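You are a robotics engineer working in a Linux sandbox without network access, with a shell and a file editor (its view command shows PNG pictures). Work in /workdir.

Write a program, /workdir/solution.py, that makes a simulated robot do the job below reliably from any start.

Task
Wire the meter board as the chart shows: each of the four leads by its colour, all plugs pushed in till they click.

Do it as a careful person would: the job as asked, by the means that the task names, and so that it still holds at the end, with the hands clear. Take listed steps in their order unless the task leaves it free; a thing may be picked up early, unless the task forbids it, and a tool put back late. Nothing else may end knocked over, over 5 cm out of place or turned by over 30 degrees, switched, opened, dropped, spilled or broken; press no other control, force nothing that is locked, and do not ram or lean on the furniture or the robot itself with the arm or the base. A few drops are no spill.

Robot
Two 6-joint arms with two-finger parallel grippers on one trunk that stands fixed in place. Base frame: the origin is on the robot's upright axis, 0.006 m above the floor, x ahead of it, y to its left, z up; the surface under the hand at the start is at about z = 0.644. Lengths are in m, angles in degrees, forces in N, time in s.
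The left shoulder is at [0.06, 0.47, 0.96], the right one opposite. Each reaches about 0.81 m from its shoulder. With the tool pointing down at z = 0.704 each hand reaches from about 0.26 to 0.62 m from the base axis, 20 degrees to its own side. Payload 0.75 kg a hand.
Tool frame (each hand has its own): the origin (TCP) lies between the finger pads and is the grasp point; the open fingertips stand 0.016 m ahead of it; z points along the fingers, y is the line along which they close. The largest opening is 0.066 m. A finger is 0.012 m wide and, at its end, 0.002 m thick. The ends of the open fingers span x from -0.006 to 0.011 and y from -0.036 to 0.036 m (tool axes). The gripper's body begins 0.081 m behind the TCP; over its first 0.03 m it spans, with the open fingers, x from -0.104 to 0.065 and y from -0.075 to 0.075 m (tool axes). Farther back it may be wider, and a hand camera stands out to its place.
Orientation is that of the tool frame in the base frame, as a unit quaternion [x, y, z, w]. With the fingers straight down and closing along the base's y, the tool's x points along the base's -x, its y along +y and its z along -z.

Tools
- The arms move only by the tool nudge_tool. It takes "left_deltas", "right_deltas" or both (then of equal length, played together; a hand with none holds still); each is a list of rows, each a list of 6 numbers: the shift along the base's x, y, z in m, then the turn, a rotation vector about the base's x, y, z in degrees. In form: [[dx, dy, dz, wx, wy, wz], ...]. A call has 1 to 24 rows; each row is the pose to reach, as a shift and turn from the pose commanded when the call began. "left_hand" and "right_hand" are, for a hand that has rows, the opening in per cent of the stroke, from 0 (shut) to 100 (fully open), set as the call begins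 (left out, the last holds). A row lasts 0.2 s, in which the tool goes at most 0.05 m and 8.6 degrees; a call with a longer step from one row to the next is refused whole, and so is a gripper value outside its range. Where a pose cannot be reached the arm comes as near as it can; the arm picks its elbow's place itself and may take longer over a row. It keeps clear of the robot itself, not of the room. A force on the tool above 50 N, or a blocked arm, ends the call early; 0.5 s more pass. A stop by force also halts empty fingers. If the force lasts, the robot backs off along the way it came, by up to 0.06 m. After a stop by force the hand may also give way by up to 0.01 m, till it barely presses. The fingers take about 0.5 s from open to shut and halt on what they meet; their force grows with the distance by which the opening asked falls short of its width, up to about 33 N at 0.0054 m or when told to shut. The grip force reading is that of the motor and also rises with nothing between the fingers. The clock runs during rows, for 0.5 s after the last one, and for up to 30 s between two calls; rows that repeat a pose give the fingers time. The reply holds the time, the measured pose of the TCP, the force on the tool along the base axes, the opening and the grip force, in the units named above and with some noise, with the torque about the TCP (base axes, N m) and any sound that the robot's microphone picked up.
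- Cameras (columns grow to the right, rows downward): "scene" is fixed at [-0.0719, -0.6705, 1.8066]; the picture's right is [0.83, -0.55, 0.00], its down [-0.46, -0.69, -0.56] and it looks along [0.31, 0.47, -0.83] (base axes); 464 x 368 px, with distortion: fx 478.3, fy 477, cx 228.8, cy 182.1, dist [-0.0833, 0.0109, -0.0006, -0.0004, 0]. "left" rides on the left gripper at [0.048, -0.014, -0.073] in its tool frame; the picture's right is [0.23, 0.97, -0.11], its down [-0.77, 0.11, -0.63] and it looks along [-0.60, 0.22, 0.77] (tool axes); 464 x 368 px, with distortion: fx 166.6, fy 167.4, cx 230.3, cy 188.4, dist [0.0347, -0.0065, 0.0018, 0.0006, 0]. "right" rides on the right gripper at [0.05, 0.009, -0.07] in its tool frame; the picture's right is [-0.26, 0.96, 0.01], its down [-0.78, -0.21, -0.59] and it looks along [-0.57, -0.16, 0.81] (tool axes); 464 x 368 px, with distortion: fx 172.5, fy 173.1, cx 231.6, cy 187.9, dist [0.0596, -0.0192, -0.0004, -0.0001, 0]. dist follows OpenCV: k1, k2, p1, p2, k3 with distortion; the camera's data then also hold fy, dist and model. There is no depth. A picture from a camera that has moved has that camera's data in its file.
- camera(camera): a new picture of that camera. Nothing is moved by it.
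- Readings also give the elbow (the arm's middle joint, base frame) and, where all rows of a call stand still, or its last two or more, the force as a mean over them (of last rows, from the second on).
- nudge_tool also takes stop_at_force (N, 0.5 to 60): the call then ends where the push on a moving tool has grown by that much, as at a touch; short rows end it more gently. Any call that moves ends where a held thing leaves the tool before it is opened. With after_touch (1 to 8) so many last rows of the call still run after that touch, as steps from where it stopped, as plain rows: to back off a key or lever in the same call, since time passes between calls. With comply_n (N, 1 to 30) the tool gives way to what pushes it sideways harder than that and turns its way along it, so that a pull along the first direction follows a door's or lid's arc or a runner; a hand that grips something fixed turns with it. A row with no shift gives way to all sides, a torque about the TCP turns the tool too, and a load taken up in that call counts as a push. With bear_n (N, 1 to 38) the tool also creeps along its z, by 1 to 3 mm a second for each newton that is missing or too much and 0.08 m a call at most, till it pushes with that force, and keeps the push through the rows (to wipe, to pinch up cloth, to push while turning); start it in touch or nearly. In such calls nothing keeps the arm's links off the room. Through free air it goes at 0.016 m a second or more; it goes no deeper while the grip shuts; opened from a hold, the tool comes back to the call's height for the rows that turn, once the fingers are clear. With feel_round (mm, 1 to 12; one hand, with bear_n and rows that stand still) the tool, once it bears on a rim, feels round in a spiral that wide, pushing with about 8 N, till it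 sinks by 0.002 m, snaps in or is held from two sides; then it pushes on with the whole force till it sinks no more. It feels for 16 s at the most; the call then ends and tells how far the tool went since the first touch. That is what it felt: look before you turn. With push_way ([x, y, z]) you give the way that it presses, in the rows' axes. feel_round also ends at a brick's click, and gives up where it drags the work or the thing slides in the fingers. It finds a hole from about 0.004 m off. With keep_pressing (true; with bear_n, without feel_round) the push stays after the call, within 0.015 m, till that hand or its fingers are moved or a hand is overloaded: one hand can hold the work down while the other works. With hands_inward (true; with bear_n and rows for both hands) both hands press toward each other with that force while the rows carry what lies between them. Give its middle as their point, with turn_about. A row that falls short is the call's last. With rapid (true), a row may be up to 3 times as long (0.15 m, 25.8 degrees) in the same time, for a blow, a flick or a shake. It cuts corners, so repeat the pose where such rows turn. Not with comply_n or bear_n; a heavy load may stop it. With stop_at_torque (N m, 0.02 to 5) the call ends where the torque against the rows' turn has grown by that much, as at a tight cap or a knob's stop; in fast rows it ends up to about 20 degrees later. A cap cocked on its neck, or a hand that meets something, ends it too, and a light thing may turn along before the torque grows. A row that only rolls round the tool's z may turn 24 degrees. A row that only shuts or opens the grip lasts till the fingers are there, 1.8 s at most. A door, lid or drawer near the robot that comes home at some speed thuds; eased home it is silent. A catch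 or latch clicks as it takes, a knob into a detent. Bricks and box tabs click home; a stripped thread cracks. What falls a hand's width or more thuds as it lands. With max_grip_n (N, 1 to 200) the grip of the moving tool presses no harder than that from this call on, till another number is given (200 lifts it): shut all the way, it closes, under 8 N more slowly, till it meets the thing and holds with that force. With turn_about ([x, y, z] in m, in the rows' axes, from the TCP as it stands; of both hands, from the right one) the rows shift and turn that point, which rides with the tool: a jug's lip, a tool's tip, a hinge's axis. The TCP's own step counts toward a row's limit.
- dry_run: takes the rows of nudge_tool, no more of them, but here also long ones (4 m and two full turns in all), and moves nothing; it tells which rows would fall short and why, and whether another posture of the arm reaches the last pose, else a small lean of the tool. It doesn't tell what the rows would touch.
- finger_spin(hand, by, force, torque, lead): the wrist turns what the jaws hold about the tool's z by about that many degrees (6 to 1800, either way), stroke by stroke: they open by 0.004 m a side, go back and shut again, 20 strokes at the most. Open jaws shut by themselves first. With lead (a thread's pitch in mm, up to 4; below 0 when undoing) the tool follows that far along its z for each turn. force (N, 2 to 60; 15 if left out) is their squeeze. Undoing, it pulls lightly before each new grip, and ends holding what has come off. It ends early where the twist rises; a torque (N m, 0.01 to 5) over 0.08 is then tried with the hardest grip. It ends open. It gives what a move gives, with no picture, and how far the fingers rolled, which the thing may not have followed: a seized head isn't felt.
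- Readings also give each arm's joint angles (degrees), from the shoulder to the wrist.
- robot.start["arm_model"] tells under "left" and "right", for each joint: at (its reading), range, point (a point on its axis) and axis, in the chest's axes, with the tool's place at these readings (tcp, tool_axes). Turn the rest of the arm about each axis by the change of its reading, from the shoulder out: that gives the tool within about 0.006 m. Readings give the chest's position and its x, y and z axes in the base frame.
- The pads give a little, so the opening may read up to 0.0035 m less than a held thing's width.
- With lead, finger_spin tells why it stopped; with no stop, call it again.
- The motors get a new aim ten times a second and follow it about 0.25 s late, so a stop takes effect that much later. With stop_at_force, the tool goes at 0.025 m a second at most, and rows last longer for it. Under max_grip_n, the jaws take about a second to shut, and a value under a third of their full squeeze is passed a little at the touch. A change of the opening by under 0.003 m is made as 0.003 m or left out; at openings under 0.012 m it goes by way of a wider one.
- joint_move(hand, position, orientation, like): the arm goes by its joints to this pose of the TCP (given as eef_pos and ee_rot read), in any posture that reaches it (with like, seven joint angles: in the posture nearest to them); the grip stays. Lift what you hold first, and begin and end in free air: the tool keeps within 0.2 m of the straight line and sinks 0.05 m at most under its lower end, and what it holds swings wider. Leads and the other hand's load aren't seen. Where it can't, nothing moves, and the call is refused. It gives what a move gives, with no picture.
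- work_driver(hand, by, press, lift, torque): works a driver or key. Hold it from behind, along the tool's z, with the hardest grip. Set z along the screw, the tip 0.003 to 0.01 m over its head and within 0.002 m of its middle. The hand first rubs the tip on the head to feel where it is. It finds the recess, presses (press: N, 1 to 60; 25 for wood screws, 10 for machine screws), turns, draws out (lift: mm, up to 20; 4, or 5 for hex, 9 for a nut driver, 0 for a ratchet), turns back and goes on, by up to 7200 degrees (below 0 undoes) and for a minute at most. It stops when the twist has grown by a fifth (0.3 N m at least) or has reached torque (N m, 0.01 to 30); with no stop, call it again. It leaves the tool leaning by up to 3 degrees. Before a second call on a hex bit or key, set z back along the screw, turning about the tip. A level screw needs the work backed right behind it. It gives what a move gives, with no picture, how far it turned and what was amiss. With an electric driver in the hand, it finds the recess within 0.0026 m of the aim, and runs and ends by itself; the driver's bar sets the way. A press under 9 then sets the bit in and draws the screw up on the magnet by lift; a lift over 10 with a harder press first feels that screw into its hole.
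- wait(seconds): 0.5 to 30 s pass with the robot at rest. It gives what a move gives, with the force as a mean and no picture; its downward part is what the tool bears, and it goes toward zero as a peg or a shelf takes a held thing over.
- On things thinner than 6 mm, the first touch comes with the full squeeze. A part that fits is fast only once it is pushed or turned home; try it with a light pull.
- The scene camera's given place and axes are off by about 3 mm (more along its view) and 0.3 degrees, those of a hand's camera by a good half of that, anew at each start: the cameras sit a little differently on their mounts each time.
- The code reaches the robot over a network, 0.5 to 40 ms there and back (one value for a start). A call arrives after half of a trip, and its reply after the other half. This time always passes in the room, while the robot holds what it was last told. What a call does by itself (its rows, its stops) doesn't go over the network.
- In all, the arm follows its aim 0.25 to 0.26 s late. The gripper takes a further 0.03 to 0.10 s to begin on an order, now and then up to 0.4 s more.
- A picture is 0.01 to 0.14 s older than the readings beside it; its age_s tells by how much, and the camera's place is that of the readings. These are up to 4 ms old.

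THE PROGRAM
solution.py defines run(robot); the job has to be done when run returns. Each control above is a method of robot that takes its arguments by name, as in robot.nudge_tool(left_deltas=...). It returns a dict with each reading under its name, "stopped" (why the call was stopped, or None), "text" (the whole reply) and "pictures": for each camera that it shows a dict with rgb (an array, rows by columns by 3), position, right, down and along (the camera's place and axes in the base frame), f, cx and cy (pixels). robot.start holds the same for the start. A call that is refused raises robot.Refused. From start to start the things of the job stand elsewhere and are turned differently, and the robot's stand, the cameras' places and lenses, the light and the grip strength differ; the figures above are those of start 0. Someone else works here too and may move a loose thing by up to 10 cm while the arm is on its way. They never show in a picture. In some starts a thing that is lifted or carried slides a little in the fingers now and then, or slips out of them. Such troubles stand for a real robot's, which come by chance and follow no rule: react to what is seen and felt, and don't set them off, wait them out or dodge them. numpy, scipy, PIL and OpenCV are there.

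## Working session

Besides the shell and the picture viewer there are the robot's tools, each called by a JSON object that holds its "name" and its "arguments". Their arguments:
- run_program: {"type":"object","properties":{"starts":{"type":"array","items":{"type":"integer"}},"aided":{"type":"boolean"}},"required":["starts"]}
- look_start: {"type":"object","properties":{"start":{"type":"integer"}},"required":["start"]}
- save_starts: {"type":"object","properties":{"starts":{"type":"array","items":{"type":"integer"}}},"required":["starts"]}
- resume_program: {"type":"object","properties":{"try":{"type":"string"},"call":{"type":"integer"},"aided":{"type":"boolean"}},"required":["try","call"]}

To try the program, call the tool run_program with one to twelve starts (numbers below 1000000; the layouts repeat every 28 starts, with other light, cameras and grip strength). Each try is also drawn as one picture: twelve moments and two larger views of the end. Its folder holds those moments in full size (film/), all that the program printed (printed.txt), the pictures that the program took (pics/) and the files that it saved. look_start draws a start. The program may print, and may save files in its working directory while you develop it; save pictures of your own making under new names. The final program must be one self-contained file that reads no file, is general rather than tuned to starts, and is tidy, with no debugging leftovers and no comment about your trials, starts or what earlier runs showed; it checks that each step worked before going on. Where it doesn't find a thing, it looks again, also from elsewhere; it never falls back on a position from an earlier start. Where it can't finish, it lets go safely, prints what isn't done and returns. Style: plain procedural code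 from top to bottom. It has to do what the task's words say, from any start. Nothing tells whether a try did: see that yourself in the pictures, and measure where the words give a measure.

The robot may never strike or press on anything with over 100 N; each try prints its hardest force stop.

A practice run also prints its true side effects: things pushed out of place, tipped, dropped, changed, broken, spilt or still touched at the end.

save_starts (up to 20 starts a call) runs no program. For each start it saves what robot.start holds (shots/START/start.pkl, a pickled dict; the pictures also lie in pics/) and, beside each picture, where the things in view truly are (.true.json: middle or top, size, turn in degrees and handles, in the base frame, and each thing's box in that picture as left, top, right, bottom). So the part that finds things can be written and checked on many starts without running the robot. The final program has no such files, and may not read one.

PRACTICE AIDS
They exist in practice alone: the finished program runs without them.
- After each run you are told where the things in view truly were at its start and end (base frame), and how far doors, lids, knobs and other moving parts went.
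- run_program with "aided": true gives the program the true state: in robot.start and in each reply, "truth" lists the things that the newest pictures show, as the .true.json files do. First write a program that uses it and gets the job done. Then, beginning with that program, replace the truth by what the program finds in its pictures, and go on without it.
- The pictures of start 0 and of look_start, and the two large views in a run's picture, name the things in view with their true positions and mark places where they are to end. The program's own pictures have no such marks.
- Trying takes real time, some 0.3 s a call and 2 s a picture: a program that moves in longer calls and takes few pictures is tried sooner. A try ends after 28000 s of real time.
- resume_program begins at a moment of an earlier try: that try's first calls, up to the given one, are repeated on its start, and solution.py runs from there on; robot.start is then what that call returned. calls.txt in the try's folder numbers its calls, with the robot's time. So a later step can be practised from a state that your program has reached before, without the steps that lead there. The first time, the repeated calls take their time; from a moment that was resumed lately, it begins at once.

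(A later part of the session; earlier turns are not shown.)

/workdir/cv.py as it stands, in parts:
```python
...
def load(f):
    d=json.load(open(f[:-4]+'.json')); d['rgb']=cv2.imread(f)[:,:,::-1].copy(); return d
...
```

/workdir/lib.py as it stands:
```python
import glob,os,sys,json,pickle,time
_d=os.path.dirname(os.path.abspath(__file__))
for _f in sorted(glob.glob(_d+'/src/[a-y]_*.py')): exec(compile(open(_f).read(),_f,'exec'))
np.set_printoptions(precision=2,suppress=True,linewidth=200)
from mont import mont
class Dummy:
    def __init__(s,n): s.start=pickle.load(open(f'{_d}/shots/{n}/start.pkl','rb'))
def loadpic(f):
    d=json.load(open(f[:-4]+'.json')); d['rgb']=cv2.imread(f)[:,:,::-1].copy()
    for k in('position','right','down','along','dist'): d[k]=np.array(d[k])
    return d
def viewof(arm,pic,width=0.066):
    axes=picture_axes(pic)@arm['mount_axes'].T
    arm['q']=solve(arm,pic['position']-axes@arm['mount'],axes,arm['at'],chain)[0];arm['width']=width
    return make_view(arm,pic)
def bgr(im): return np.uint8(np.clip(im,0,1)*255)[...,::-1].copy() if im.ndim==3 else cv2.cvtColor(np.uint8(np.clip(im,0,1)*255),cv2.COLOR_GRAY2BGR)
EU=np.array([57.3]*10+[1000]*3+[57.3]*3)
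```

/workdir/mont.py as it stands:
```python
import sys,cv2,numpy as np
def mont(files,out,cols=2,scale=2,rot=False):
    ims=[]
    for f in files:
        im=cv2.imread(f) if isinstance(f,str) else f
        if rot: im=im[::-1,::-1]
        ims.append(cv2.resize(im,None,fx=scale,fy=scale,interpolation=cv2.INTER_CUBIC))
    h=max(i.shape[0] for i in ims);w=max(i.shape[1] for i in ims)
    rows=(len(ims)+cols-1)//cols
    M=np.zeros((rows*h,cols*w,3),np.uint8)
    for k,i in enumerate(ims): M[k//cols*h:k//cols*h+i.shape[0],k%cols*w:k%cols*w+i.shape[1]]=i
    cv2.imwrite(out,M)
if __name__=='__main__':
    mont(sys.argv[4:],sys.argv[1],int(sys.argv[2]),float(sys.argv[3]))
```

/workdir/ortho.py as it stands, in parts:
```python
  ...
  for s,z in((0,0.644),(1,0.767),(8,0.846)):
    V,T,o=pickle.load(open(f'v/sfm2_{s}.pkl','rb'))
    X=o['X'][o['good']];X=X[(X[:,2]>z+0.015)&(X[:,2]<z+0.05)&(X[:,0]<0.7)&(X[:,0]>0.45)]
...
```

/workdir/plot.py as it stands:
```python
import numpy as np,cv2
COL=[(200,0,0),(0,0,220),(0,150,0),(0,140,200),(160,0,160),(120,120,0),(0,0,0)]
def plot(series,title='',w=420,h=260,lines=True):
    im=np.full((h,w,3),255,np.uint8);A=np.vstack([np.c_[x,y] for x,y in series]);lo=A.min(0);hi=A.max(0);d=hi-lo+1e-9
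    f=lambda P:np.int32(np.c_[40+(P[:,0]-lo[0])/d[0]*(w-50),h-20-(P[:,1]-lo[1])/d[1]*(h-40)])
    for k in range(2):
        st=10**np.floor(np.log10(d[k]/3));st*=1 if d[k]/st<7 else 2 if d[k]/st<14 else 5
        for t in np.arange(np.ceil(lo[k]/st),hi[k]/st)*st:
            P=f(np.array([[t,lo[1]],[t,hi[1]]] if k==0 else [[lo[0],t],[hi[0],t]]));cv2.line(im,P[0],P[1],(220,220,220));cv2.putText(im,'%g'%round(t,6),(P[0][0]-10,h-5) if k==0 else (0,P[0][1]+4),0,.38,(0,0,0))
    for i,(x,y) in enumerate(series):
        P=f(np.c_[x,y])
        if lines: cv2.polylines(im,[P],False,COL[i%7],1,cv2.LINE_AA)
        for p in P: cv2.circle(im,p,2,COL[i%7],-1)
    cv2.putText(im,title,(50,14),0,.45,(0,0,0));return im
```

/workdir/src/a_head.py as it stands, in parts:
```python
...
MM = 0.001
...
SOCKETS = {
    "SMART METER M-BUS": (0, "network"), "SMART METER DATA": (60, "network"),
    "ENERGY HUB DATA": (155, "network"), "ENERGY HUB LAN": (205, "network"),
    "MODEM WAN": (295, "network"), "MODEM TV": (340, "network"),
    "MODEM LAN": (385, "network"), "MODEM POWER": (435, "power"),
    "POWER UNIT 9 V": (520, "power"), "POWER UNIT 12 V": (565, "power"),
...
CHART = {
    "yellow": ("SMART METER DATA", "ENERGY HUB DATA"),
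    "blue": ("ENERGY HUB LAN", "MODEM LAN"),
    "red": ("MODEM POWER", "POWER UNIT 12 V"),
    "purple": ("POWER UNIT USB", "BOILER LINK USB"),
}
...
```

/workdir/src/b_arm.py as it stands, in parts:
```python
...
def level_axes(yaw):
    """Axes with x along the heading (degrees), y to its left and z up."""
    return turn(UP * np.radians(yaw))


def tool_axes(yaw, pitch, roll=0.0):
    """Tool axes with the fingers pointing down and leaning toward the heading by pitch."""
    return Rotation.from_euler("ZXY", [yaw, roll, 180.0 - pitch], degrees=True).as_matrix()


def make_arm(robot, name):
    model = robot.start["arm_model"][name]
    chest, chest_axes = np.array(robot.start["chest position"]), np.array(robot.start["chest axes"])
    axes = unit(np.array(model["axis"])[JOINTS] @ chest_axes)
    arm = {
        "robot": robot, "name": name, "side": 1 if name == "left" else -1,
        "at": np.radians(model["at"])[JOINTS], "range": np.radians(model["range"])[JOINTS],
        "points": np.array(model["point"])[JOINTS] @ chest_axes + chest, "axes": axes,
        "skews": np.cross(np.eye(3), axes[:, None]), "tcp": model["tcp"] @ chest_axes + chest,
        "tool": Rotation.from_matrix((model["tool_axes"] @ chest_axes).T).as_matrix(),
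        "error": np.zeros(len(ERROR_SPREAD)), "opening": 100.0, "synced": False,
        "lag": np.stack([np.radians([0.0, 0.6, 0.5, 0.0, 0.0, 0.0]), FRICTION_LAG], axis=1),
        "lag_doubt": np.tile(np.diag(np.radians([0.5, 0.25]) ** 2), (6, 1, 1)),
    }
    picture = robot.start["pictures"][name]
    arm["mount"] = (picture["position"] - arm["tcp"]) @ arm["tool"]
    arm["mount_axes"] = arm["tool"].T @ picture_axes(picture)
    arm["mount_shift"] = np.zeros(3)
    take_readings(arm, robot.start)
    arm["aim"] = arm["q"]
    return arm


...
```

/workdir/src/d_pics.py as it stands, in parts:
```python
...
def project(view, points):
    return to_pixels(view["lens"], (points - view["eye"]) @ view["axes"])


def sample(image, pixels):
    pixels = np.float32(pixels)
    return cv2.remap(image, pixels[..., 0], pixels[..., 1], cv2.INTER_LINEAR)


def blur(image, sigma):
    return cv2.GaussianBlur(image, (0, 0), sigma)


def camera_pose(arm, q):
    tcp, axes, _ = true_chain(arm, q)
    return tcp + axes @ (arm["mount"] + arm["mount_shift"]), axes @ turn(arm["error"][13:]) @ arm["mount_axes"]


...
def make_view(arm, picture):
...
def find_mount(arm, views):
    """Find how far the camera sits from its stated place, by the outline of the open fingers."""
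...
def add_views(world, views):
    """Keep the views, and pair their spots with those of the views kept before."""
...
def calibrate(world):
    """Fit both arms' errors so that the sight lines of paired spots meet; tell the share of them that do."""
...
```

View /workdir/v/a.png

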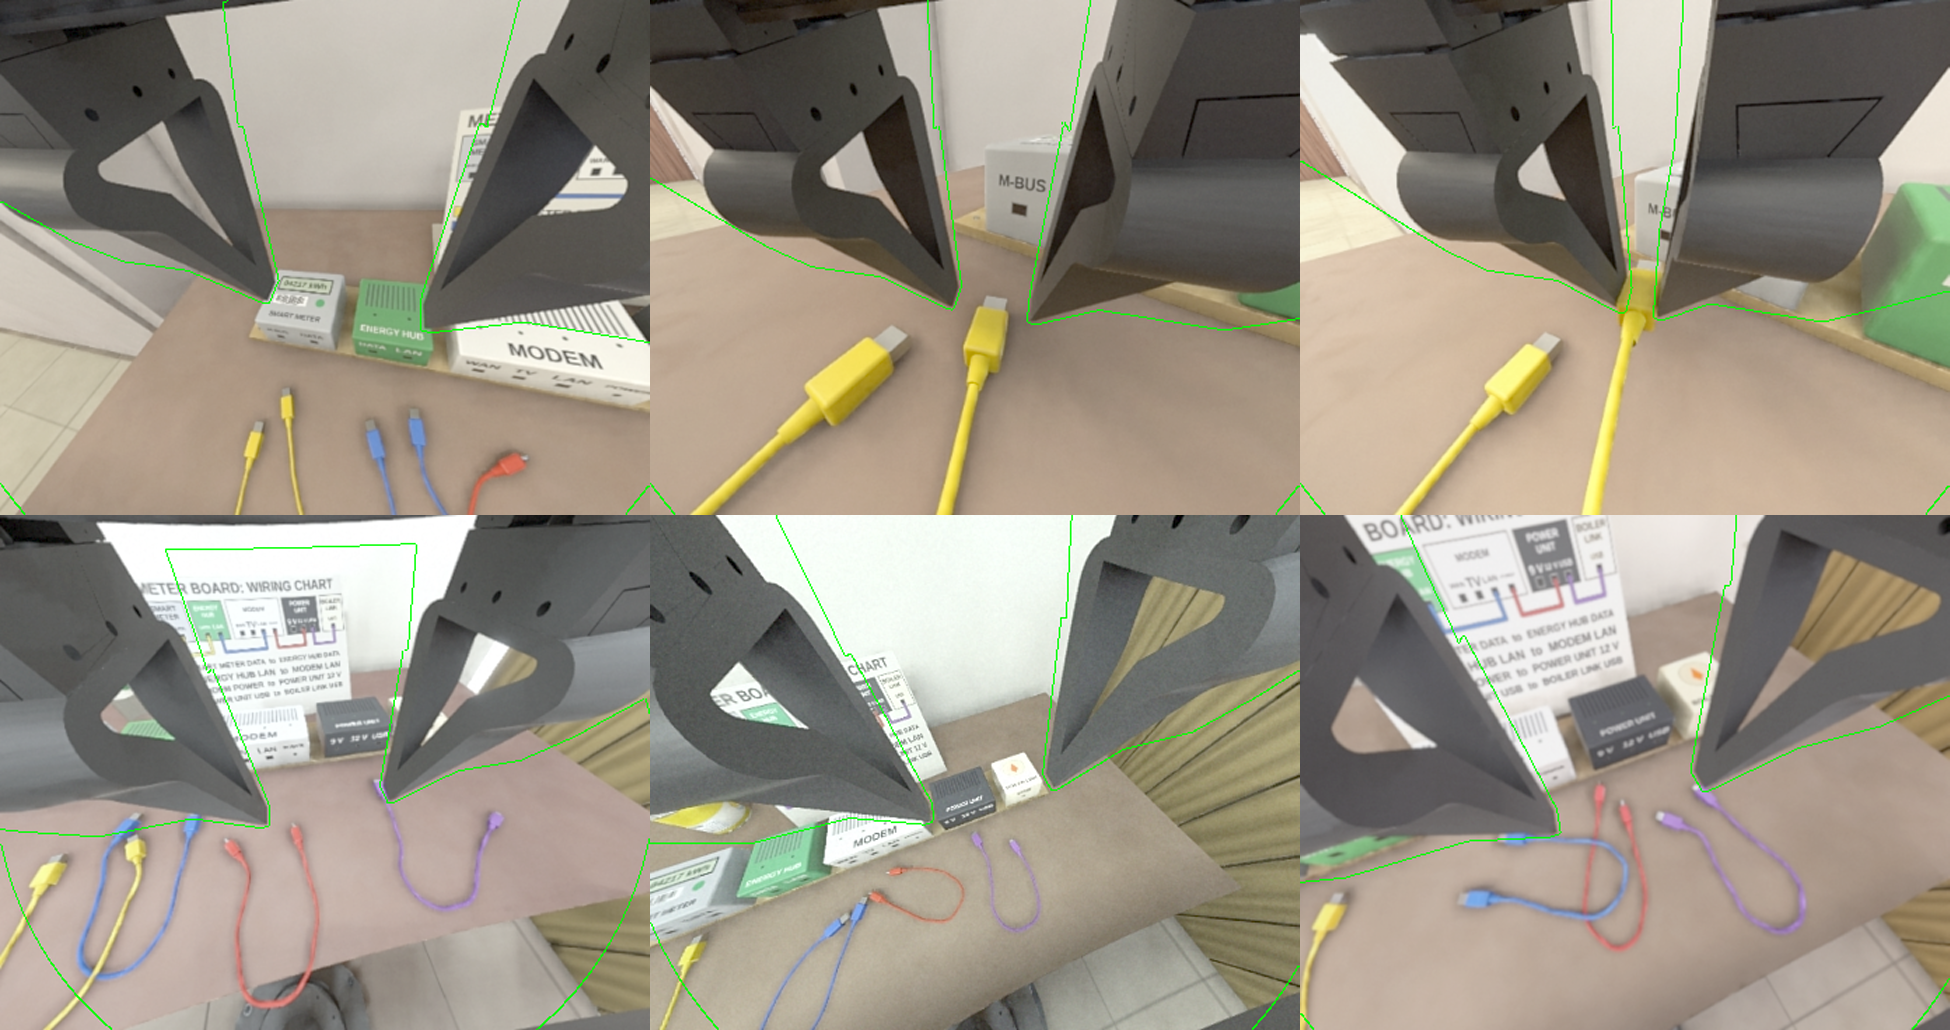

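```bash
cd /workdir && cat > t2.py <<'EOF'
from lib import *
for s,zt in((0,.644),(1,.767),(8,.846)):
    V,T,o=pickle.load(open(f'v/sfm2_{s}.pkl','rb'));rb=Dummy(s);arms=[make_arm(rb,h) for h in('left','right')]
    views=[]
    for c in V:
        for k in('position','right','down','along','dist'): c[k]=np.array(c[k])
        views.append(viewof(arms[c['h']=='right'],c))
    if s==0:
        for i in range(0,37,2): print(i,V[i]['pt']-[0,0,zt],Rotation.from_matrix(V[i]['Rt']@tool_axes(0,0).T).as_euler('ZXY',degrees=True).round())
    for a in arms: find_mount(a,[v for v in views if v['arm'] is a][:5]);print(a['mount_shift']*1000)
    n=len(V)//2
    for sub in([0,1,3,5,8],list(range(0,n,2))):
        w=dict(arms=arms,views=[],pairs=[])
        for a in arms:a['error']=a['error']*0
        t=time.time();add_views(w,[views[i+k] for k in(0,n) for i in sub]);t1=time.time();sh=calibrate(w);print(s,len(sub),'pairs',len(w['pairs']),sum(len(p[0]) for p in w['pairs']),'share %.2f t %.1f %.1f'%(sh,t1-t,time.time()-t1))
        for k,a in enumerate(arms):
            idx=[i for i in range(k*n,k*n+n) if (T[0]==i).sum()>30];C,R=camera_pose(a,np.array([views[i]['q'] for i in idx]))
            d=np.c_[(C-o['C'][idx])*1000,Rotation.from_matrix(R@o['R'][idx].swapaxes(1,2)).as_rotvec(degrees=True)]
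            print('  ',a['error']*EU,'\n      mean',d.mean(0),'sd',d.std(0))
EOF
python3 t2.py
```

```text
0 [0.4  0.12 0.31] [-0.  0.  0.]
2 [ 0.44 -0.04  0.14] [ -1. -12.  -0.]
4 [0.31 0.01 0.1 ] [-4. -7.  6.]
6 [0.39 0.06 0.21] [-16.  14.   8.]
8 [0.3  0.11 0.22] [ -1. -12.   1.]
10 [0.35 0.16 0.08] [11. 11.  9.]
12 [0.45 0.21 0.15] [ 16.  -1. -11.]
14 [0.33 0.26 0.16] [-3. 15. -8.]
16 [0.38 0.31 0.08] [ 14.  11. -10.]
18 [0.44 0.36 0.14] [-42.  -6.   2.]
20 [0.31 0.36 0.17] [-9.  7.  3.]
22 [0.36 0.3  0.1 ] [-37.  -9. -15.]
24 [0.36 0.26 0.15] [-18.  -2.  -6.]
26 [0.31 0.21 0.16] [-30.  -6.   6.]
28 [0.37 0.16 0.11] [23. -0. -7.]
30 [0.35 0.11 0.2 ] [15. -9. -1.]
32 [0.33 0.06 0.21] [-8. 10.  6.]
34 [0.34 0.01 0.09] [33. 15.  6.]
36 [ 0.3  -0.04  0.16] [  5.  -4. -13.]
[ 2.07 -0.48 -2.97]
[ 1.48  0.91 -0.31]
0 5 pairs 44 1254 share 0.69 t 1.3 0.3
   [ 1.77  0.19 -0.13 -6.02 -0.92  0.44 -0.25 -0.04 -0.01 -0.06 -1.57  0.14 -0.18  0.13 -0.06 -0.01] 
      mean [ 3.89  1.77  0.97 -0.15  0.15 -0.08] sd [0.32 0.59 0.75 0.1  0.17 0.08]
   [-0.35  0.26 -0.69  2.07 -0.57 -2.01 -0.15  0.11 -0.    0.03  1.57 -0.14  0.18  0.02  0.16 -0.02] 
      mean [ 4.81  1.38  0.31 -0.08 -0.02 -0.02] sd [1.46 0.71 0.92 0.14 0.13 0.07]
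0 19 pairs 410 9437 share 0.64 t 4.5 0.9
   [ 1.8   0.1  -0.02 -5.92 -1.06  0.49 -0.08  0.31  0.01  0.15 -1.73 -0.71 -1.32 -0.27 -0.02 -0.07] 
      mean [ 3.6   0.21  1.22 -0.08 -0.01  0.07] sd [0.33 0.62 0.74 0.1  0.08 0.06]
   [-0.52  0.1  -0.04  2.12 -0.74 -2.29  0.09  0.12  0.09  0.14  1.73  0.71  1.32 -0.15 -0.13 -0.05] 
      mean [ 3.59 -0.17  0.98  0.02 -0.06  0.07] sd [0.37 0.44 0.88 0.09 0.09 0.06]
[ 0.07  1.11 -0.98]
[-2.08  1.79 -1.89]
1 5 pairs 45 1498 share 0.80 t 1.1 0.3
   [ 0.37 -0.22  0.01 -0.63 -1.66 -0.26  0.06  0.06 -0.07  0.07 -0.11 -0.57 -0.79 -0.09 -0.02  0.02] 
      mean [ 6.71  0.69  0.47  0.    0.13 -0.16] sd [0.34 0.58 0.41 0.09 0.08 0.06]
   [ 0.22 -0.07 -0.04 -1.39 -0.47 -2.23  0.02 -0.03  0.03 -0.02  0.11  0.57  0.79 -0.13 -0.08 -0.02] 
      mean [ 6.62 -0.27  2.23 -0.02  0.24 -0.07] sd [0.72 0.58 0.66 0.06 0.06 0.07]
1 19 pairs 477 12151 share 0.69 t 4.7 1.2
   [ 0.41 -0.5   0.02 -0.75 -1.43  0.08 -0.26  0.28  0.11  0.34 -0.14 -1.31 -1.03 -0.06 -0.16  0.07] 
      mean [ 6.5  -0.16  1.43 -0.03 -0.09  0.05] sd [0.4  0.57 0.43 0.08 0.06 0.04]
   [ 0.22 -0.1   0.16 -1.49 -0.55 -2.41  0.15  0.18  0.14  0.04  0.14  1.31  1.03 -0.15 -0.23  0.01] 
      mean [ 6.49 -0.05  2.47 -0.05  0.01  0.09] sd [0.55 0.55 0.56 0.05 0.06 0.06]
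[ 0.57 -0.39 -2.83]
[ 0.55  0.41 -0.7 ]
8 5 pairs 40 1062 share 0.69 t 1.3 0.3
   [ 0.37 -0.1   0.01  0.13 -1.11 -1.91 -0.06  0.04  0.    0.04 -1.34  1.18 -1.05  0.   -0.07  0.02] 
      mean [ 2.09 -4.94  2.73  0.24  0.27 -0.33] sd [0.86 0.84 0.55 0.09 0.07 0.07]
   [-1.43 -0.13  0.01  3.4   1.32  0.59  0.1  -0.04  0.03 -0.    1.34 -1.18  1.05 -0.09 -0.    0.01] 
      mean [ 1.   -5.    0.81  0.15  0.17 -0.33] sd [0.92 0.35 0.51 0.07 0.09 0.1 ]
8 19 pairs 259 6011 share 0.68 t 4.9 0.7
   [ 0.26 -0.01  0.05  0.22 -1.08 -1.97 -0.05  0.16  0.23  0.28 -1.31  0.74 -0.73 -0.03 -0.27  0.01] 
      mean [ 2.64 -5.05  2.45  0.27  0.2  -0.26] sd [0.73 0.81 0.66 0.08 0.06 0.06]
   [-1.51 -0.22  0.21  3.27  1.    0.51  0.12  0.06  0.01  0.03  1.31 -0.74  0.73 -0.01  0.06  0.01] 
      mean [ 1.81 -4.96  0.26  0.2   0.   -0.33] sd [1.03 0.36 0.51 0.09 0.09 0.09]
```

```bash
cd /workdir && cat > src/e_scene.py <<'EOF'


# ---------------------------------------------------------------- the table and the board

def colour_masks(view):
    """For each lead's colour, how much of each pixel it covers (0 to 1)."""
    if "masks" not in view:
        rgb = blur(view["rgb"], 0.6)
        steep = (view["arm"]["rays"] @ view["axes"][2] < -0.6) & (view["clear"] > 0)
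        table = np.median(rgb[steep], axis=0) if steep.any() else np.ones(3)
        red, green, blue = np.moveaxis(rgb, 2, 0)
        redder = red * table[1] / table[0] - green
        yellower = green * table[2] / table[1] - blue
        strengths = {
            "yellow": yellower - 3 * np.maximum(green - 1.08 * red, 0) - 3 * np.maximum(0.68 * red - green, 0),
            "blue": 1.5 * np.minimum(blue - green, 2 * (green - red)),
            "red": redder - 3 * np.maximum(blue - green - 0.04, 0),
            "purple": 1.3 * np.minimum(blue - green, 3 * np.minimum(red - green, blue - 0.85 * red)),
        }
        floor = 0.07 + 0.25 * blur(rgb.max(2), 1.0)
        view["masks"] = {}
        for colour, strength in strengths.items():
            share = strength / np.maximum(cv2.dilate(strength, np.ones((5, 5))), floor)
            view["masks"][colour] = np.float32(np.clip(2 * share - 0.5, 0, 1))
    return view["masks"]
EOF
cat > t3.py <<'EOF'
from lib import *
COL=dict(yellow=(1,1,0),blue=(0,.5,1),red=(1,0,0),purple=(.8,0,1))
ims=[]
for s in range(int(sys.argv[1]),int(sys.argv[2])):
  for h in('left','right'):
    rb=Dummy(s);a=make_arm(rb,h);v=make_view(a,rb.start['pictures'][h]);M=colour_masks(v)
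    im=sum(M[c][...,None]*COL[c] for c in M)+v['rgb']*0.25
    ims.append(bgr(im)[:200])
mont(ims,'v/a.png',4,1,True)
EOF
python3 t3.py 0 14
```

```text
(no output)
```

View /workdir/v/a.png

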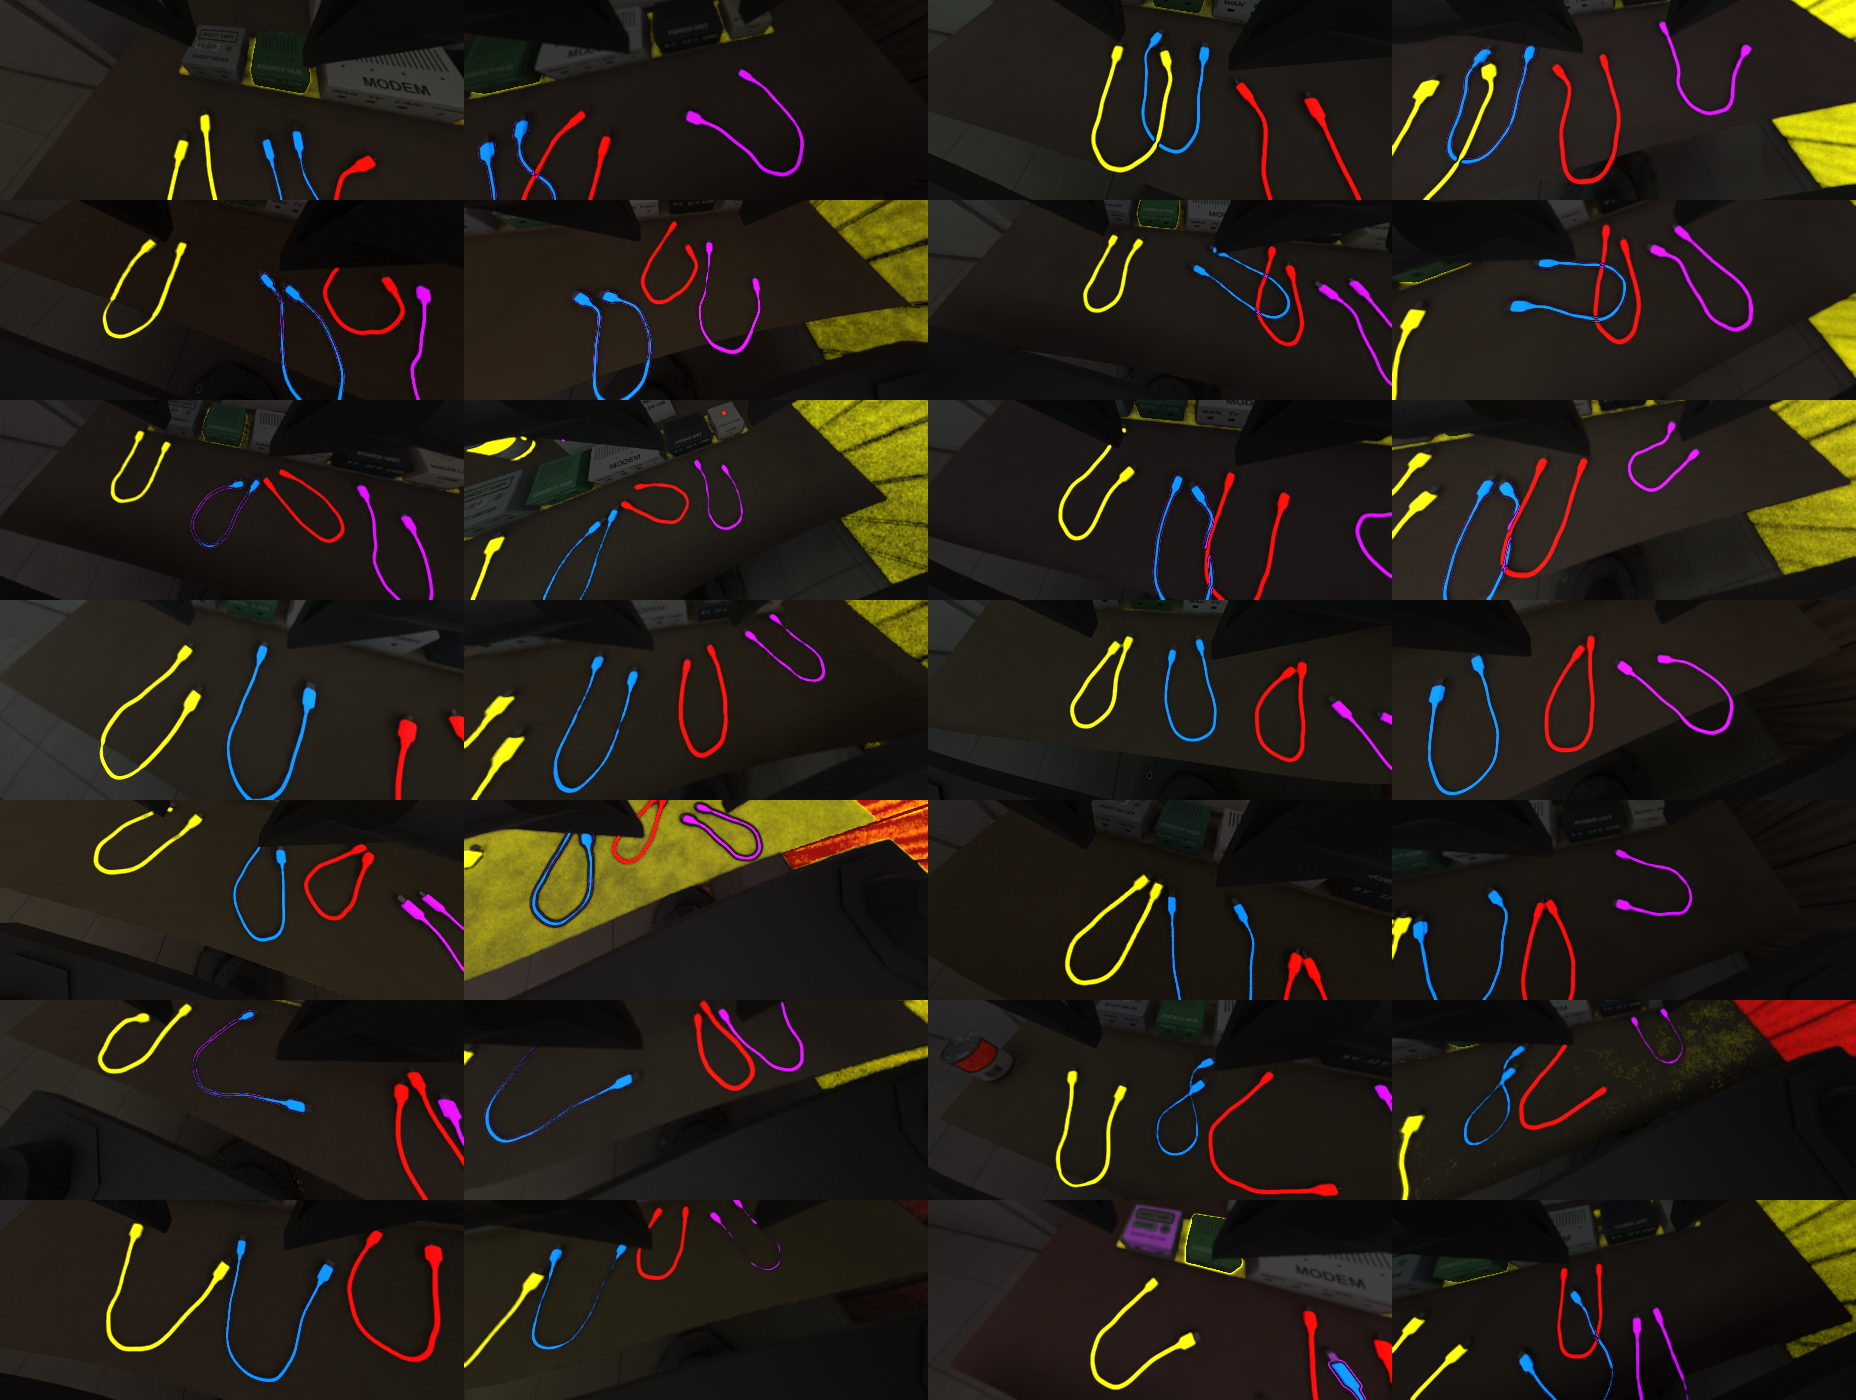

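```bash
cd /workdir && cat > t4.py <<'EOF'
from lib import *
from plot import plot
D={}
for s in range(40):
  for h in('left','right'):
    rb=Dummy(s);a=make_arm(rb,h);v=make_view(a,rb.start['pictures'][h]);rgb=blur(v['rgb'],.7)
    b=blur(v['rgb'],2);px=b[(v['clear']==0)];g=px.sum(1);fing=px[(g<np.percentile(g,60))&(g>np.percentile(g,25))].mean(0)
    T=json.load(open(f'shots/{s}/pics/000_{h}.true.json'))['things']
    for t in T:
        if 'plug' in t['name']:
            l,tp,r,bt=[int(x) for x in t[[k for k in t if 'box' in k][0]]];c=t['name'].split()[0]
            if l<0 or tp<0 or r>463 or v['clear'][tp:bt,l:r].size<9 or v['clear'][tp:bt,l:r].min()<1: continue
            p=rgb[tp:bt,l:r].reshape(-1,3);k=p@dict(yellow=[0,1,-1],blue=[-1,0,1],red=[1,-1,0],purple=[0,-1,1])[c];p=p[k>np.percentile(k,88)].mean(0)
            D.setdefault(c,[]).append((p,fing,np.median(rgb[max(tp-8,0):bt+8,max(l-8,0):r+8].reshape(-1,3),axis=0)))
im=np.full((700,1400,3),255,np.uint8)
for c,L in D.items():
    p,f,t=np.array(L).transpose(1,0,2)
    for k,w in enumerate((1,f)):
        for q,col in((p/w,p),(t/w,t)):
            q=q/q.sum(1,keepdims=True);x=(q[:,0]-q[:,2]);y=(q[:,1]-1/3)*1.73
            for a,b,cc in zip(x,y,col): cv2.circle(im,(int(350+700*k+a*500),int(350-b*500)),2,[int(z*255) for z in cc[::-1]],-1)
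        q=p/w;q/=q.sum(1,keepdims=True);print(c,k,q.mean(0),q.std(0)*10)
        cv2.drawMarker(im,(350+700*k,350),(0,0,0))
    q=f/f.sum(1,keepdims=True)
    for a,b in zip(q[:,0]-q[:,2],(q[:,1]-1/3)*1.73): cv2.circle(im,(int(350+a*500),int(350-b*500)),1,(0,0,0),-1)
cv2.imwrite('v/a.png',im)
EOF
python3 t4.py
```

```text
Traceback (most recent call last):
  File "/workdir/t4.py", line 11, in <module>
    l,tp,r,bt=[int(x) for x in t[[k for k in t if 'box' in k][0]]];c=t['name'].split()[0]
                                 ~~~~~~~~~~~~~~~~~~~~~~~~~~~~^^^
IndexError: list index out of range
```

View /workdir/v/a.png

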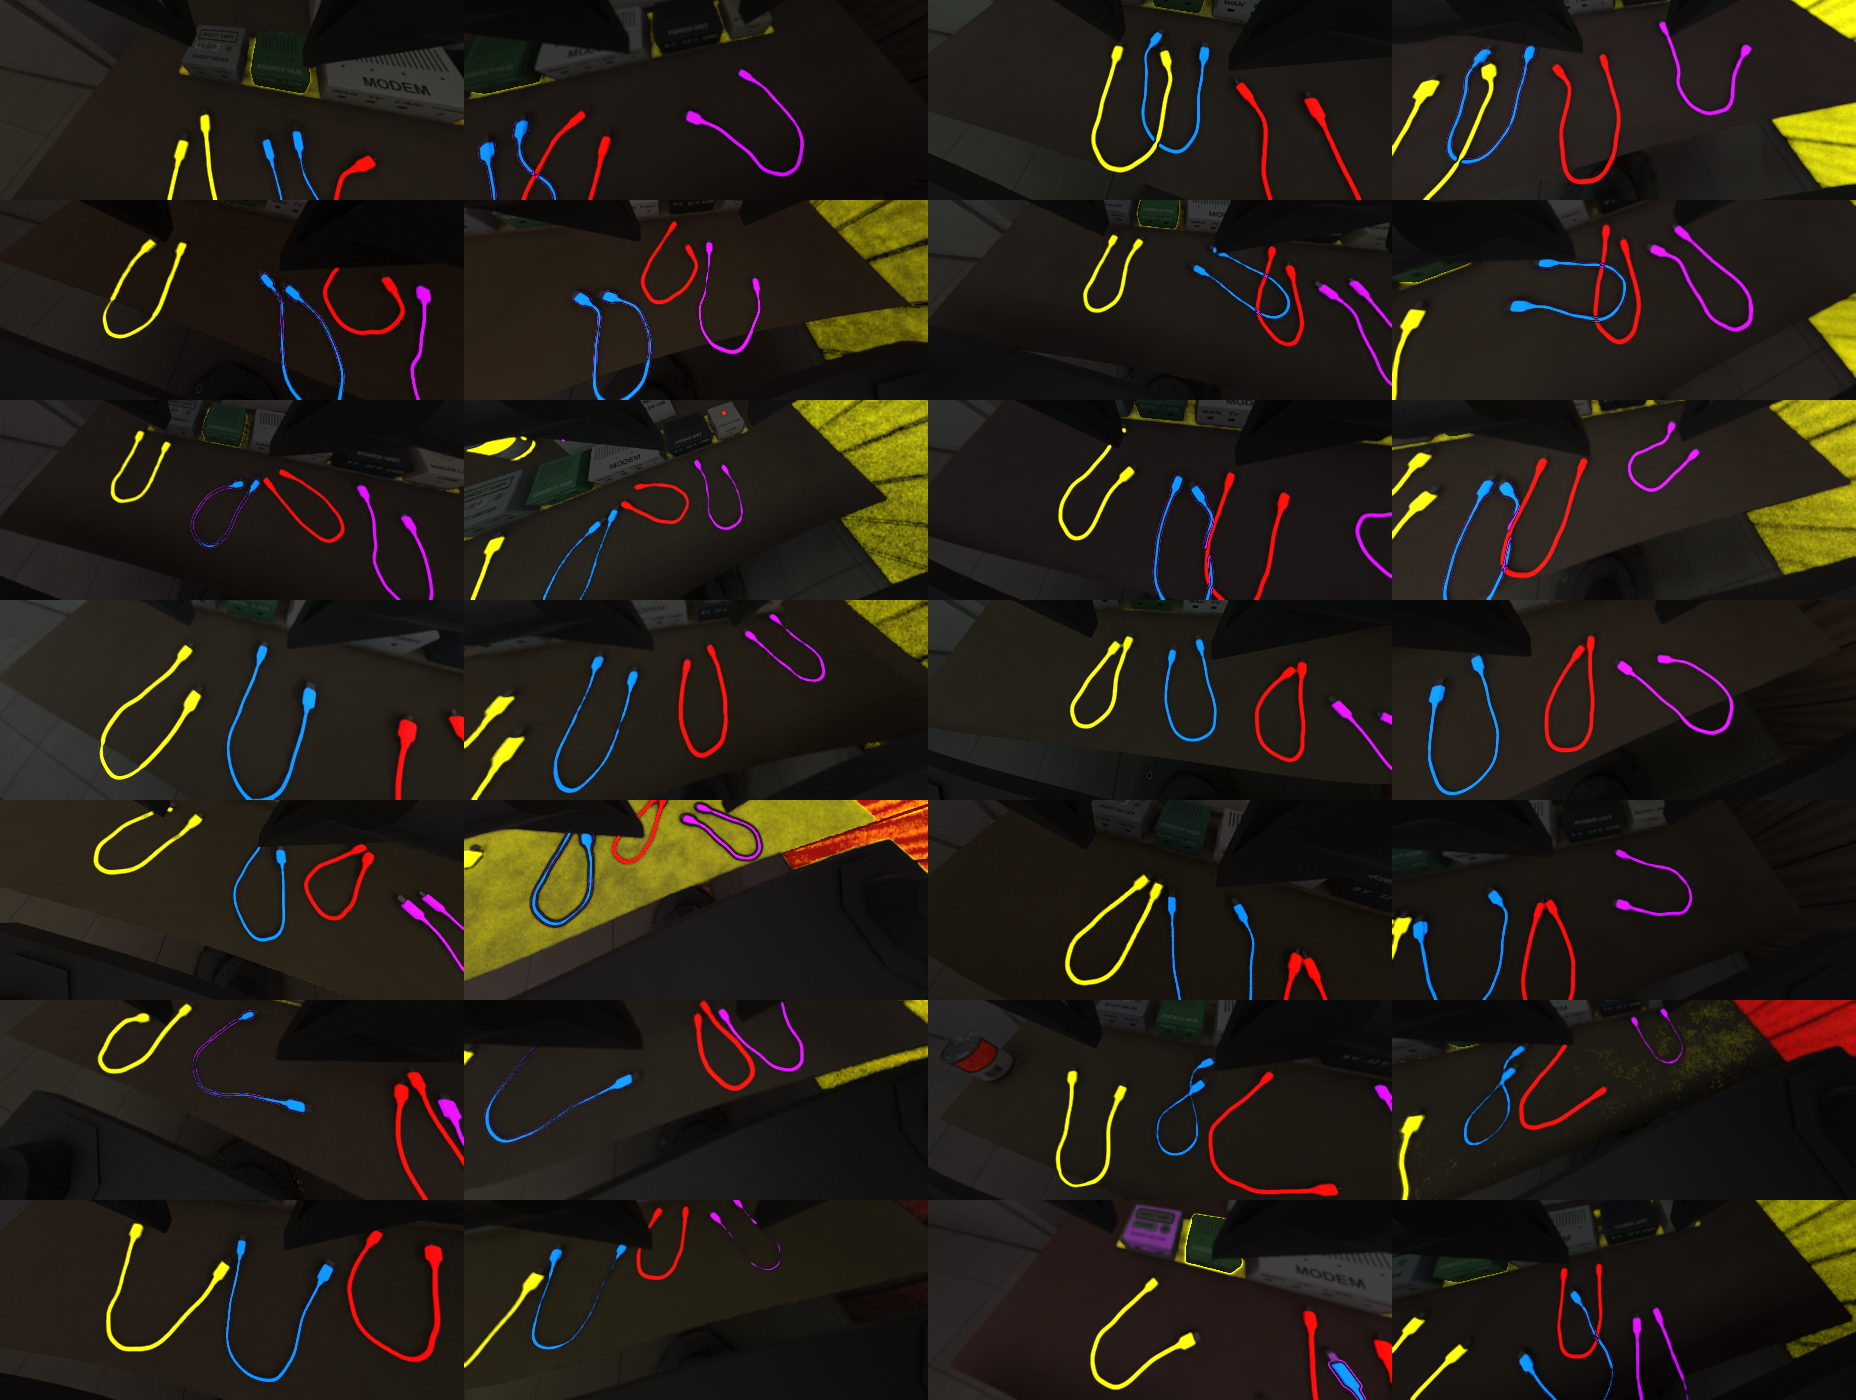

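```bash
cd /workdir && python3 -c "
import json
print([t for t in json.load(open('shots/0/pics/000_left.true.json'))['things'] if 'plug' in t['name']][0])"; sed -i "s/t\[\[k for k in t if 'box' in k\]\[0\]\]/[z for z in t.values() if isinstance(z,list) and len(z)==4][-1]/" t4.py; rm v/a.png; python3 t4.py
```

```text
{'name': 'yellow network plug', 'centre': [0.357, 0.258, 0.651], 'size': [0.015, 0.013, 0.047], 'yaw': -87.0, 'tilt': 90, 'foot_top_z': [0.644, 0.657], 'box': [275, 32, 290, 68]}Traceback (most recent call last):
  File "/workdir/t4.py", line 11, in <module>
    l,tp,r,bt=[int(x) for x in [z for z in t.values() if isinstance(z,list) and len(z)==4][-1]];c=t['name'].split()[0]
                               ~~~~~~~~~~~~~~~~~~~~~~~~~~~~~~~~~~~~~~~~~~~~~~~~~~~~~~~~~~~^^^^
IndexError: list index out of range
```

```bash
cd /workdir && sed -i "s/if 'plug' in t\['name'\]:/if 'plug' in t['name'] and 'box' in t:/" t4.py; python3 t4.py
```

```text
yellow 0 [0.46 0.41 0.12] [0.31 0.18 0.36]
yellow 1 [0.45 0.42 0.13] [0.26 0.14 0.36]
blue 0 [0.18 0.3  0.52] [0.15 0.13 0.22]
blue 1 [0.17 0.29 0.54] [0.16 0.12 0.22]
red 0 [0.6  0.22 0.19] [0.33 0.18 0.26]
red 1 [0.58 0.22 0.2 ] [0.28 0.15 0.25]
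purple 0 [0.34 0.23 0.43] [0.15 0.11 0.19]
purple 1 [0.33 0.22 0.45] [0.08 0.09 0.14]
```

View /workdir/v/a.png

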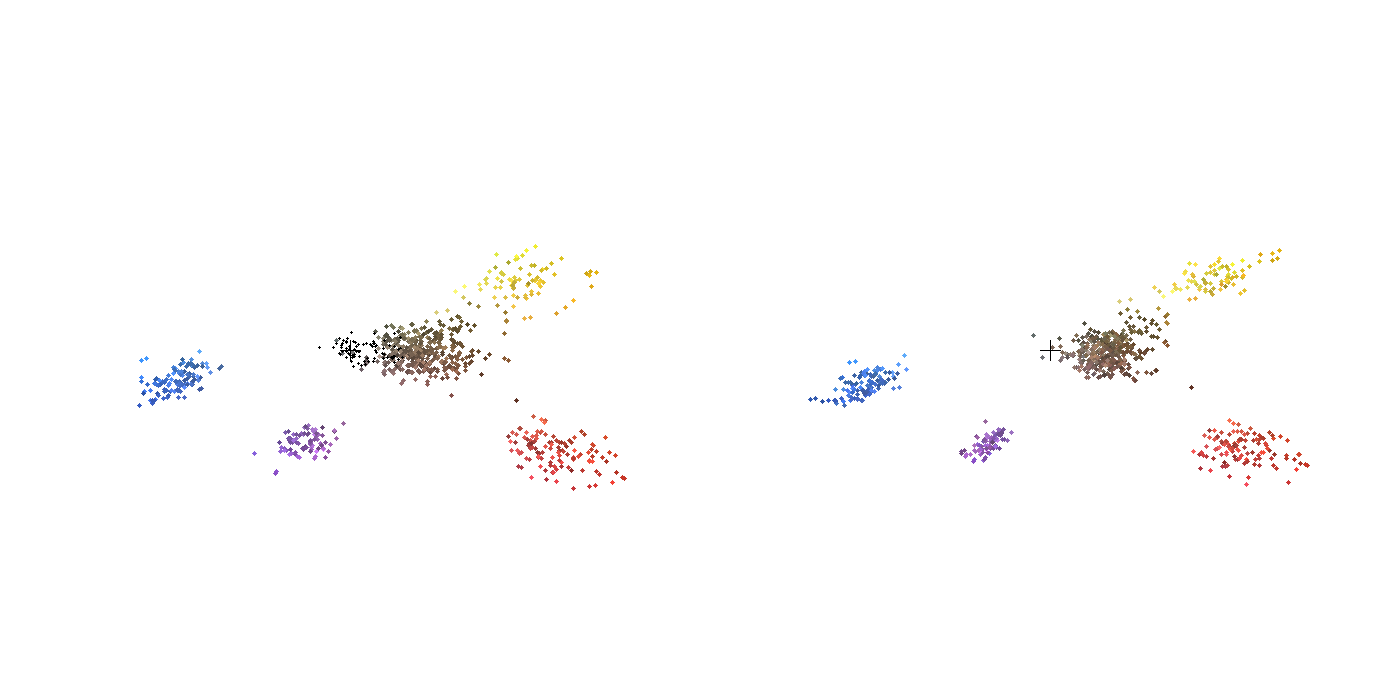

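```bash
cd /workdir && cat >> src/a_head.py <<'EOF'

# Colours as shares of red, green and blue. Every pixel is taken as a mix of three neighbouring ones.
COLOURS = {"yellow": (0.45, 0.42, 0.13), "blue": (0.17, 0.29, 0.54), "red": (0.58, 0.22, 0.20),
           "purple": (0.33, 0.22, 0.45), "green": (0.27, 0.47, 0.26), "grey": (0.333, 0.333, 0.333)}
MIXES = (("table", "yellow", "red"), ("table", "red", "purple"), ("table", "purple", "grey"),
         ("grey", "purple", "blue"), ("grey", "blue", "green"), ("table", "grey", "green"),
         ("table", "green", "yellow"))
EOF
cat > src/e_scene.py <<'EOF'


# ---------------------------------------------------------------- the table and the board

def plane(xs, ys, z):
    """A level grid of points; its first index runs along x, its second along y."""
    return np.stack(np.broadcast_arrays(xs[:, None], ys, z), axis=-1)


def find_colours(arm, views, table):
    """Learn how this camera shows grey (its own fingers) and the table."""
    patch = plane(np.linspace(0.33, 0.45, 30), np.linspace(-0.3, 0.3, 100), table)
    fingers, wood = [], []
    for view in views:
        soft, pixels = blur(view["rgb"], 2), project(view, patch)
        fingers.append(soft[view["clear"] == 0][::7])
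        wood.append(sample(soft, pixels)[sample(view["clear"], pixels) > 0.9])
    fingers = np.concatenate(fingers)
    low, high = np.percentile(fingers.sum(1), [25, 60])
    grey = fingers[(fingers.sum(1) >= low) & (fingers.sum(1) <= high)].mean(0)
    arm["balance"] = grey.mean() / grey
    wood = np.median(np.concatenate(wood), axis=0) * arm["balance"]
    arm["colours"] = dict(COLOURS, table=wood / wood.sum())


def colour_masks(view):
    """For each lead's colour, how much of each pixel it covers (0 to 1)."""
    if "masks" not in view:
        rgb = blur(view["rgb"], 0.6) * view["arm"]["balance"]
        parts = np.array([cv2.transform(rgb, np.linalg.inv([view["arm"]["colours"][name] for name in mix]).T)
                          for mix in MIXES])
        chosen = np.minimum(np.minimum(parts[..., 0], parts[..., 1]), parts[..., 2]).argmax(0)
        floor = 0.1 + 0.6 * blur(rgb.sum(2), 1.0)
        view["masks"] = {}
        for colour in CHART:
            amount = sum(parts[i, ..., mix.index(colour)] * (chosen == i)
                         for i, mix in enumerate(MIXES) if colour in mix)
            share = amount / np.maximum(cv2.dilate(amount, np.ones((5, 5))), floor)
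            view["masks"][colour] = np.float32(np.clip(2 * share - 0.5, 0, 1))
    return view["masks"]


def find_table(views, guess):
    """The height at which the views agree best on where the leads lie, and how well they agree."""
    def agreement(z):
        points = plane(np.arange(0.25, 0.52, 0.002), np.arange(-0.4, 0.4, 0.002), z)
        total, squares, count = 0.0, 0.0, 0.0
        for view in views:
            pixels = project(view, points)
            seen = sample(view["clear"], pixels)
            marks = np.dstack([sample(colour_masks(view)[colour], pixels) for colour in CHART])
            marks = np.maximum(blur(marks, 1.0) - 1.3 * blur(marks, 5.0), 0) * seen[..., None]
            total, squares, count = total + marks, squares + marks ** 2, count + seen[..., None]
        return (total ** 2 - squares).sum() / ((squares * np.maximum(count - 1, 0)).sum() + 1000)

    for span, step in ((0.14, 0.01), (0.008, 0.001)):
        score, guess = max((agreement(z), z) for z in guess + np.arange(-span, span + step / 2, step))
    return guess - 0.0035, score


def top_view(views, points):
    """The leads' masks on a grid of points, merged from the views, and where any view sees the grid."""
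    total, weights = 0.0, 0.0
    for view in views:
        pixels = project(view, points)
        weight = (sample(view["clear"], pixels) > 0.9) / np.linalg.norm(points - view["eye"], axis=-1) ** 8
        total = total + weight * np.array([sample(colour_masks(view)[colour], pixels) for colour in CHART])
        weights = weights + weight
    return dict(zip(CHART, np.float32(total / (weights + 1e-9)))), weights > 0


def find_board(views, table):
    """Find the row of dark socket holes: the first one's place, the board's heading and its scale."""
    xs, ys = np.arange(0.38, 0.75, 0.002), np.arange(-0.7, 0.7, 0.002)
    points = plane(xs, ys, table + 36 * MM)
    around = np.array([[0, 0, 9], [0, 0, -9], [0, 11, 0], [0, -11, 0], [0, 9, -16], [0, -9, -16]]) * MM
    total, weights = 0.0, 20.0
    for view in views:
        light = np.log(blur(view["grey"], 0.7) + 0.05)
        pixels = [project(view, points + offset) for offset in (np.zeros(3), *around)]
        darkness = np.min([sample(light, p) for p in pixels[1:]], axis=0) - sample(light, pixels[0])
        sight = points - view["eye"]
        weight = np.maximum(sight[..., 0], 0) / np.linalg.norm(sight, axis=-1) ** 3
        weight = np.minimum(weight, 25) * np.min([sample(view["clear"], p) > 0.99 for p in pixels], axis=0)
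        total, weights = total + weight * np.clip(darkness, 0, 0.6), weights + weight
    votes = blur(np.sqrt(cv2.dilate(np.float32(total / weights), np.ones((3, 1)))), 0.8)
    places = np.array([place for name, (place, _) in SOCKETS.items() if "UNIT" not in name]) * MM
    best = {"score": -1.0}
    for yaw, scale in itertools.product(np.arange(-10, 10.1, 0.3), np.arange(0.86, 1.15, 0.004)):
        steps = np.rint(np.outer(places * scale, -level_axes(yaw)[:2, 1]) / 0.002).astype(int)
        score = np.mean([np.roll(votes[:, 420 + dy:640 + dy], -dx, axis=0) for dx, dy in steps], axis=0)
        if score.max() > best["score"]:
            i, j = np.unravel_index(score.argmax(), score.shape)
            best = {"score": score.max(), "first": points[i, 420 + j], "yaw": yaw, "scale": scale, "votes": votes}
    return best
EOF
cat > t5.py <<'EOF'
from lib import *
COL=dict(yellow=(1,1,0),blue=(0,.5,1),red=(1,0,0),purple=(.8,0,1));ims=[]
for s,zt in((0,.644),(1,.767),(8,.846)):
    V,T,o=pickle.load(open(f'v/sfm2_{s}.pkl','rb'));rb=Dummy(s);arms=[make_arm(rb,h) for h in('left','right')]
    views=[]
    for c in V:
        for k in('position','right','down','along','dist'): c[k]=np.array(c[k])
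        if c['pt'][2]>zt+.18: views.append(viewof(arms[c['h']=='right'],c))
    views=[v for a in arms for v in [v for v in views if v['arm'] is a][::2][:6]]
    for a in arms: find_mount(a,[v for v in views if v['arm'] is a])
    w=dict(arms=arms,views=[],pairs=[]);add_views(w,views);print(len(views),calibrate(w))
    g=rb.start['left_eef_pos'][2]-.31
    for a in arms: find_colours(a,[v for v in views if v['arm'] is a],g)
    t=time.time();z,sc=find_table(views,g);print(z,zt,sc,time.time()-t)
    t=time.time();b=find_board(views,z);vt=b.pop('votes');print(b,time.time()-t)
    M,seen=top_view(views,plane(np.arange(0.2,0.57,.002),np.arange(-.7,.7,.002),z+.005))
    ims+=[bgr(vt),bgr(sum(M[c][...,None]*COL[c] for c in M))]
mont(ims,'v/a.png',2,1.3,True)
EOF
python3 t5.py
```

```text
12 0.7330210772833724
0.6471000000000002 0.644 0.7898731 2.5741326808929443
{'score': np.float32(0.36705327), 'first': array([0.48, 0.26, 0.68]), 'yaw': np.float64(-1.2999999999999794), 'scale': np.float64(0.92)} 1.4069507122039795
2 0.868421052631579
0.7534000000000001 0.767 0.20956855 0.4423558712005615
{'score': np.float32(0.12948096), 'first': array([0.57, 0.4 , 0.79]), 'yaw': np.float64(0.20000000000002416), 'scale': np.float64(1.1480000000000001)} 1.0631051063537598
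2 0.5882352941176471
0.7101999999999999 0.846 0.03874552 0.48122334480285645
{'score': np.float32(0.0625626), 'first': array([0.72, 0.52, 0.75]), 'yaw': np.float64(-0.39999999999997726), 'scale': np.float64(1.036)} 1.1210384368896484
```

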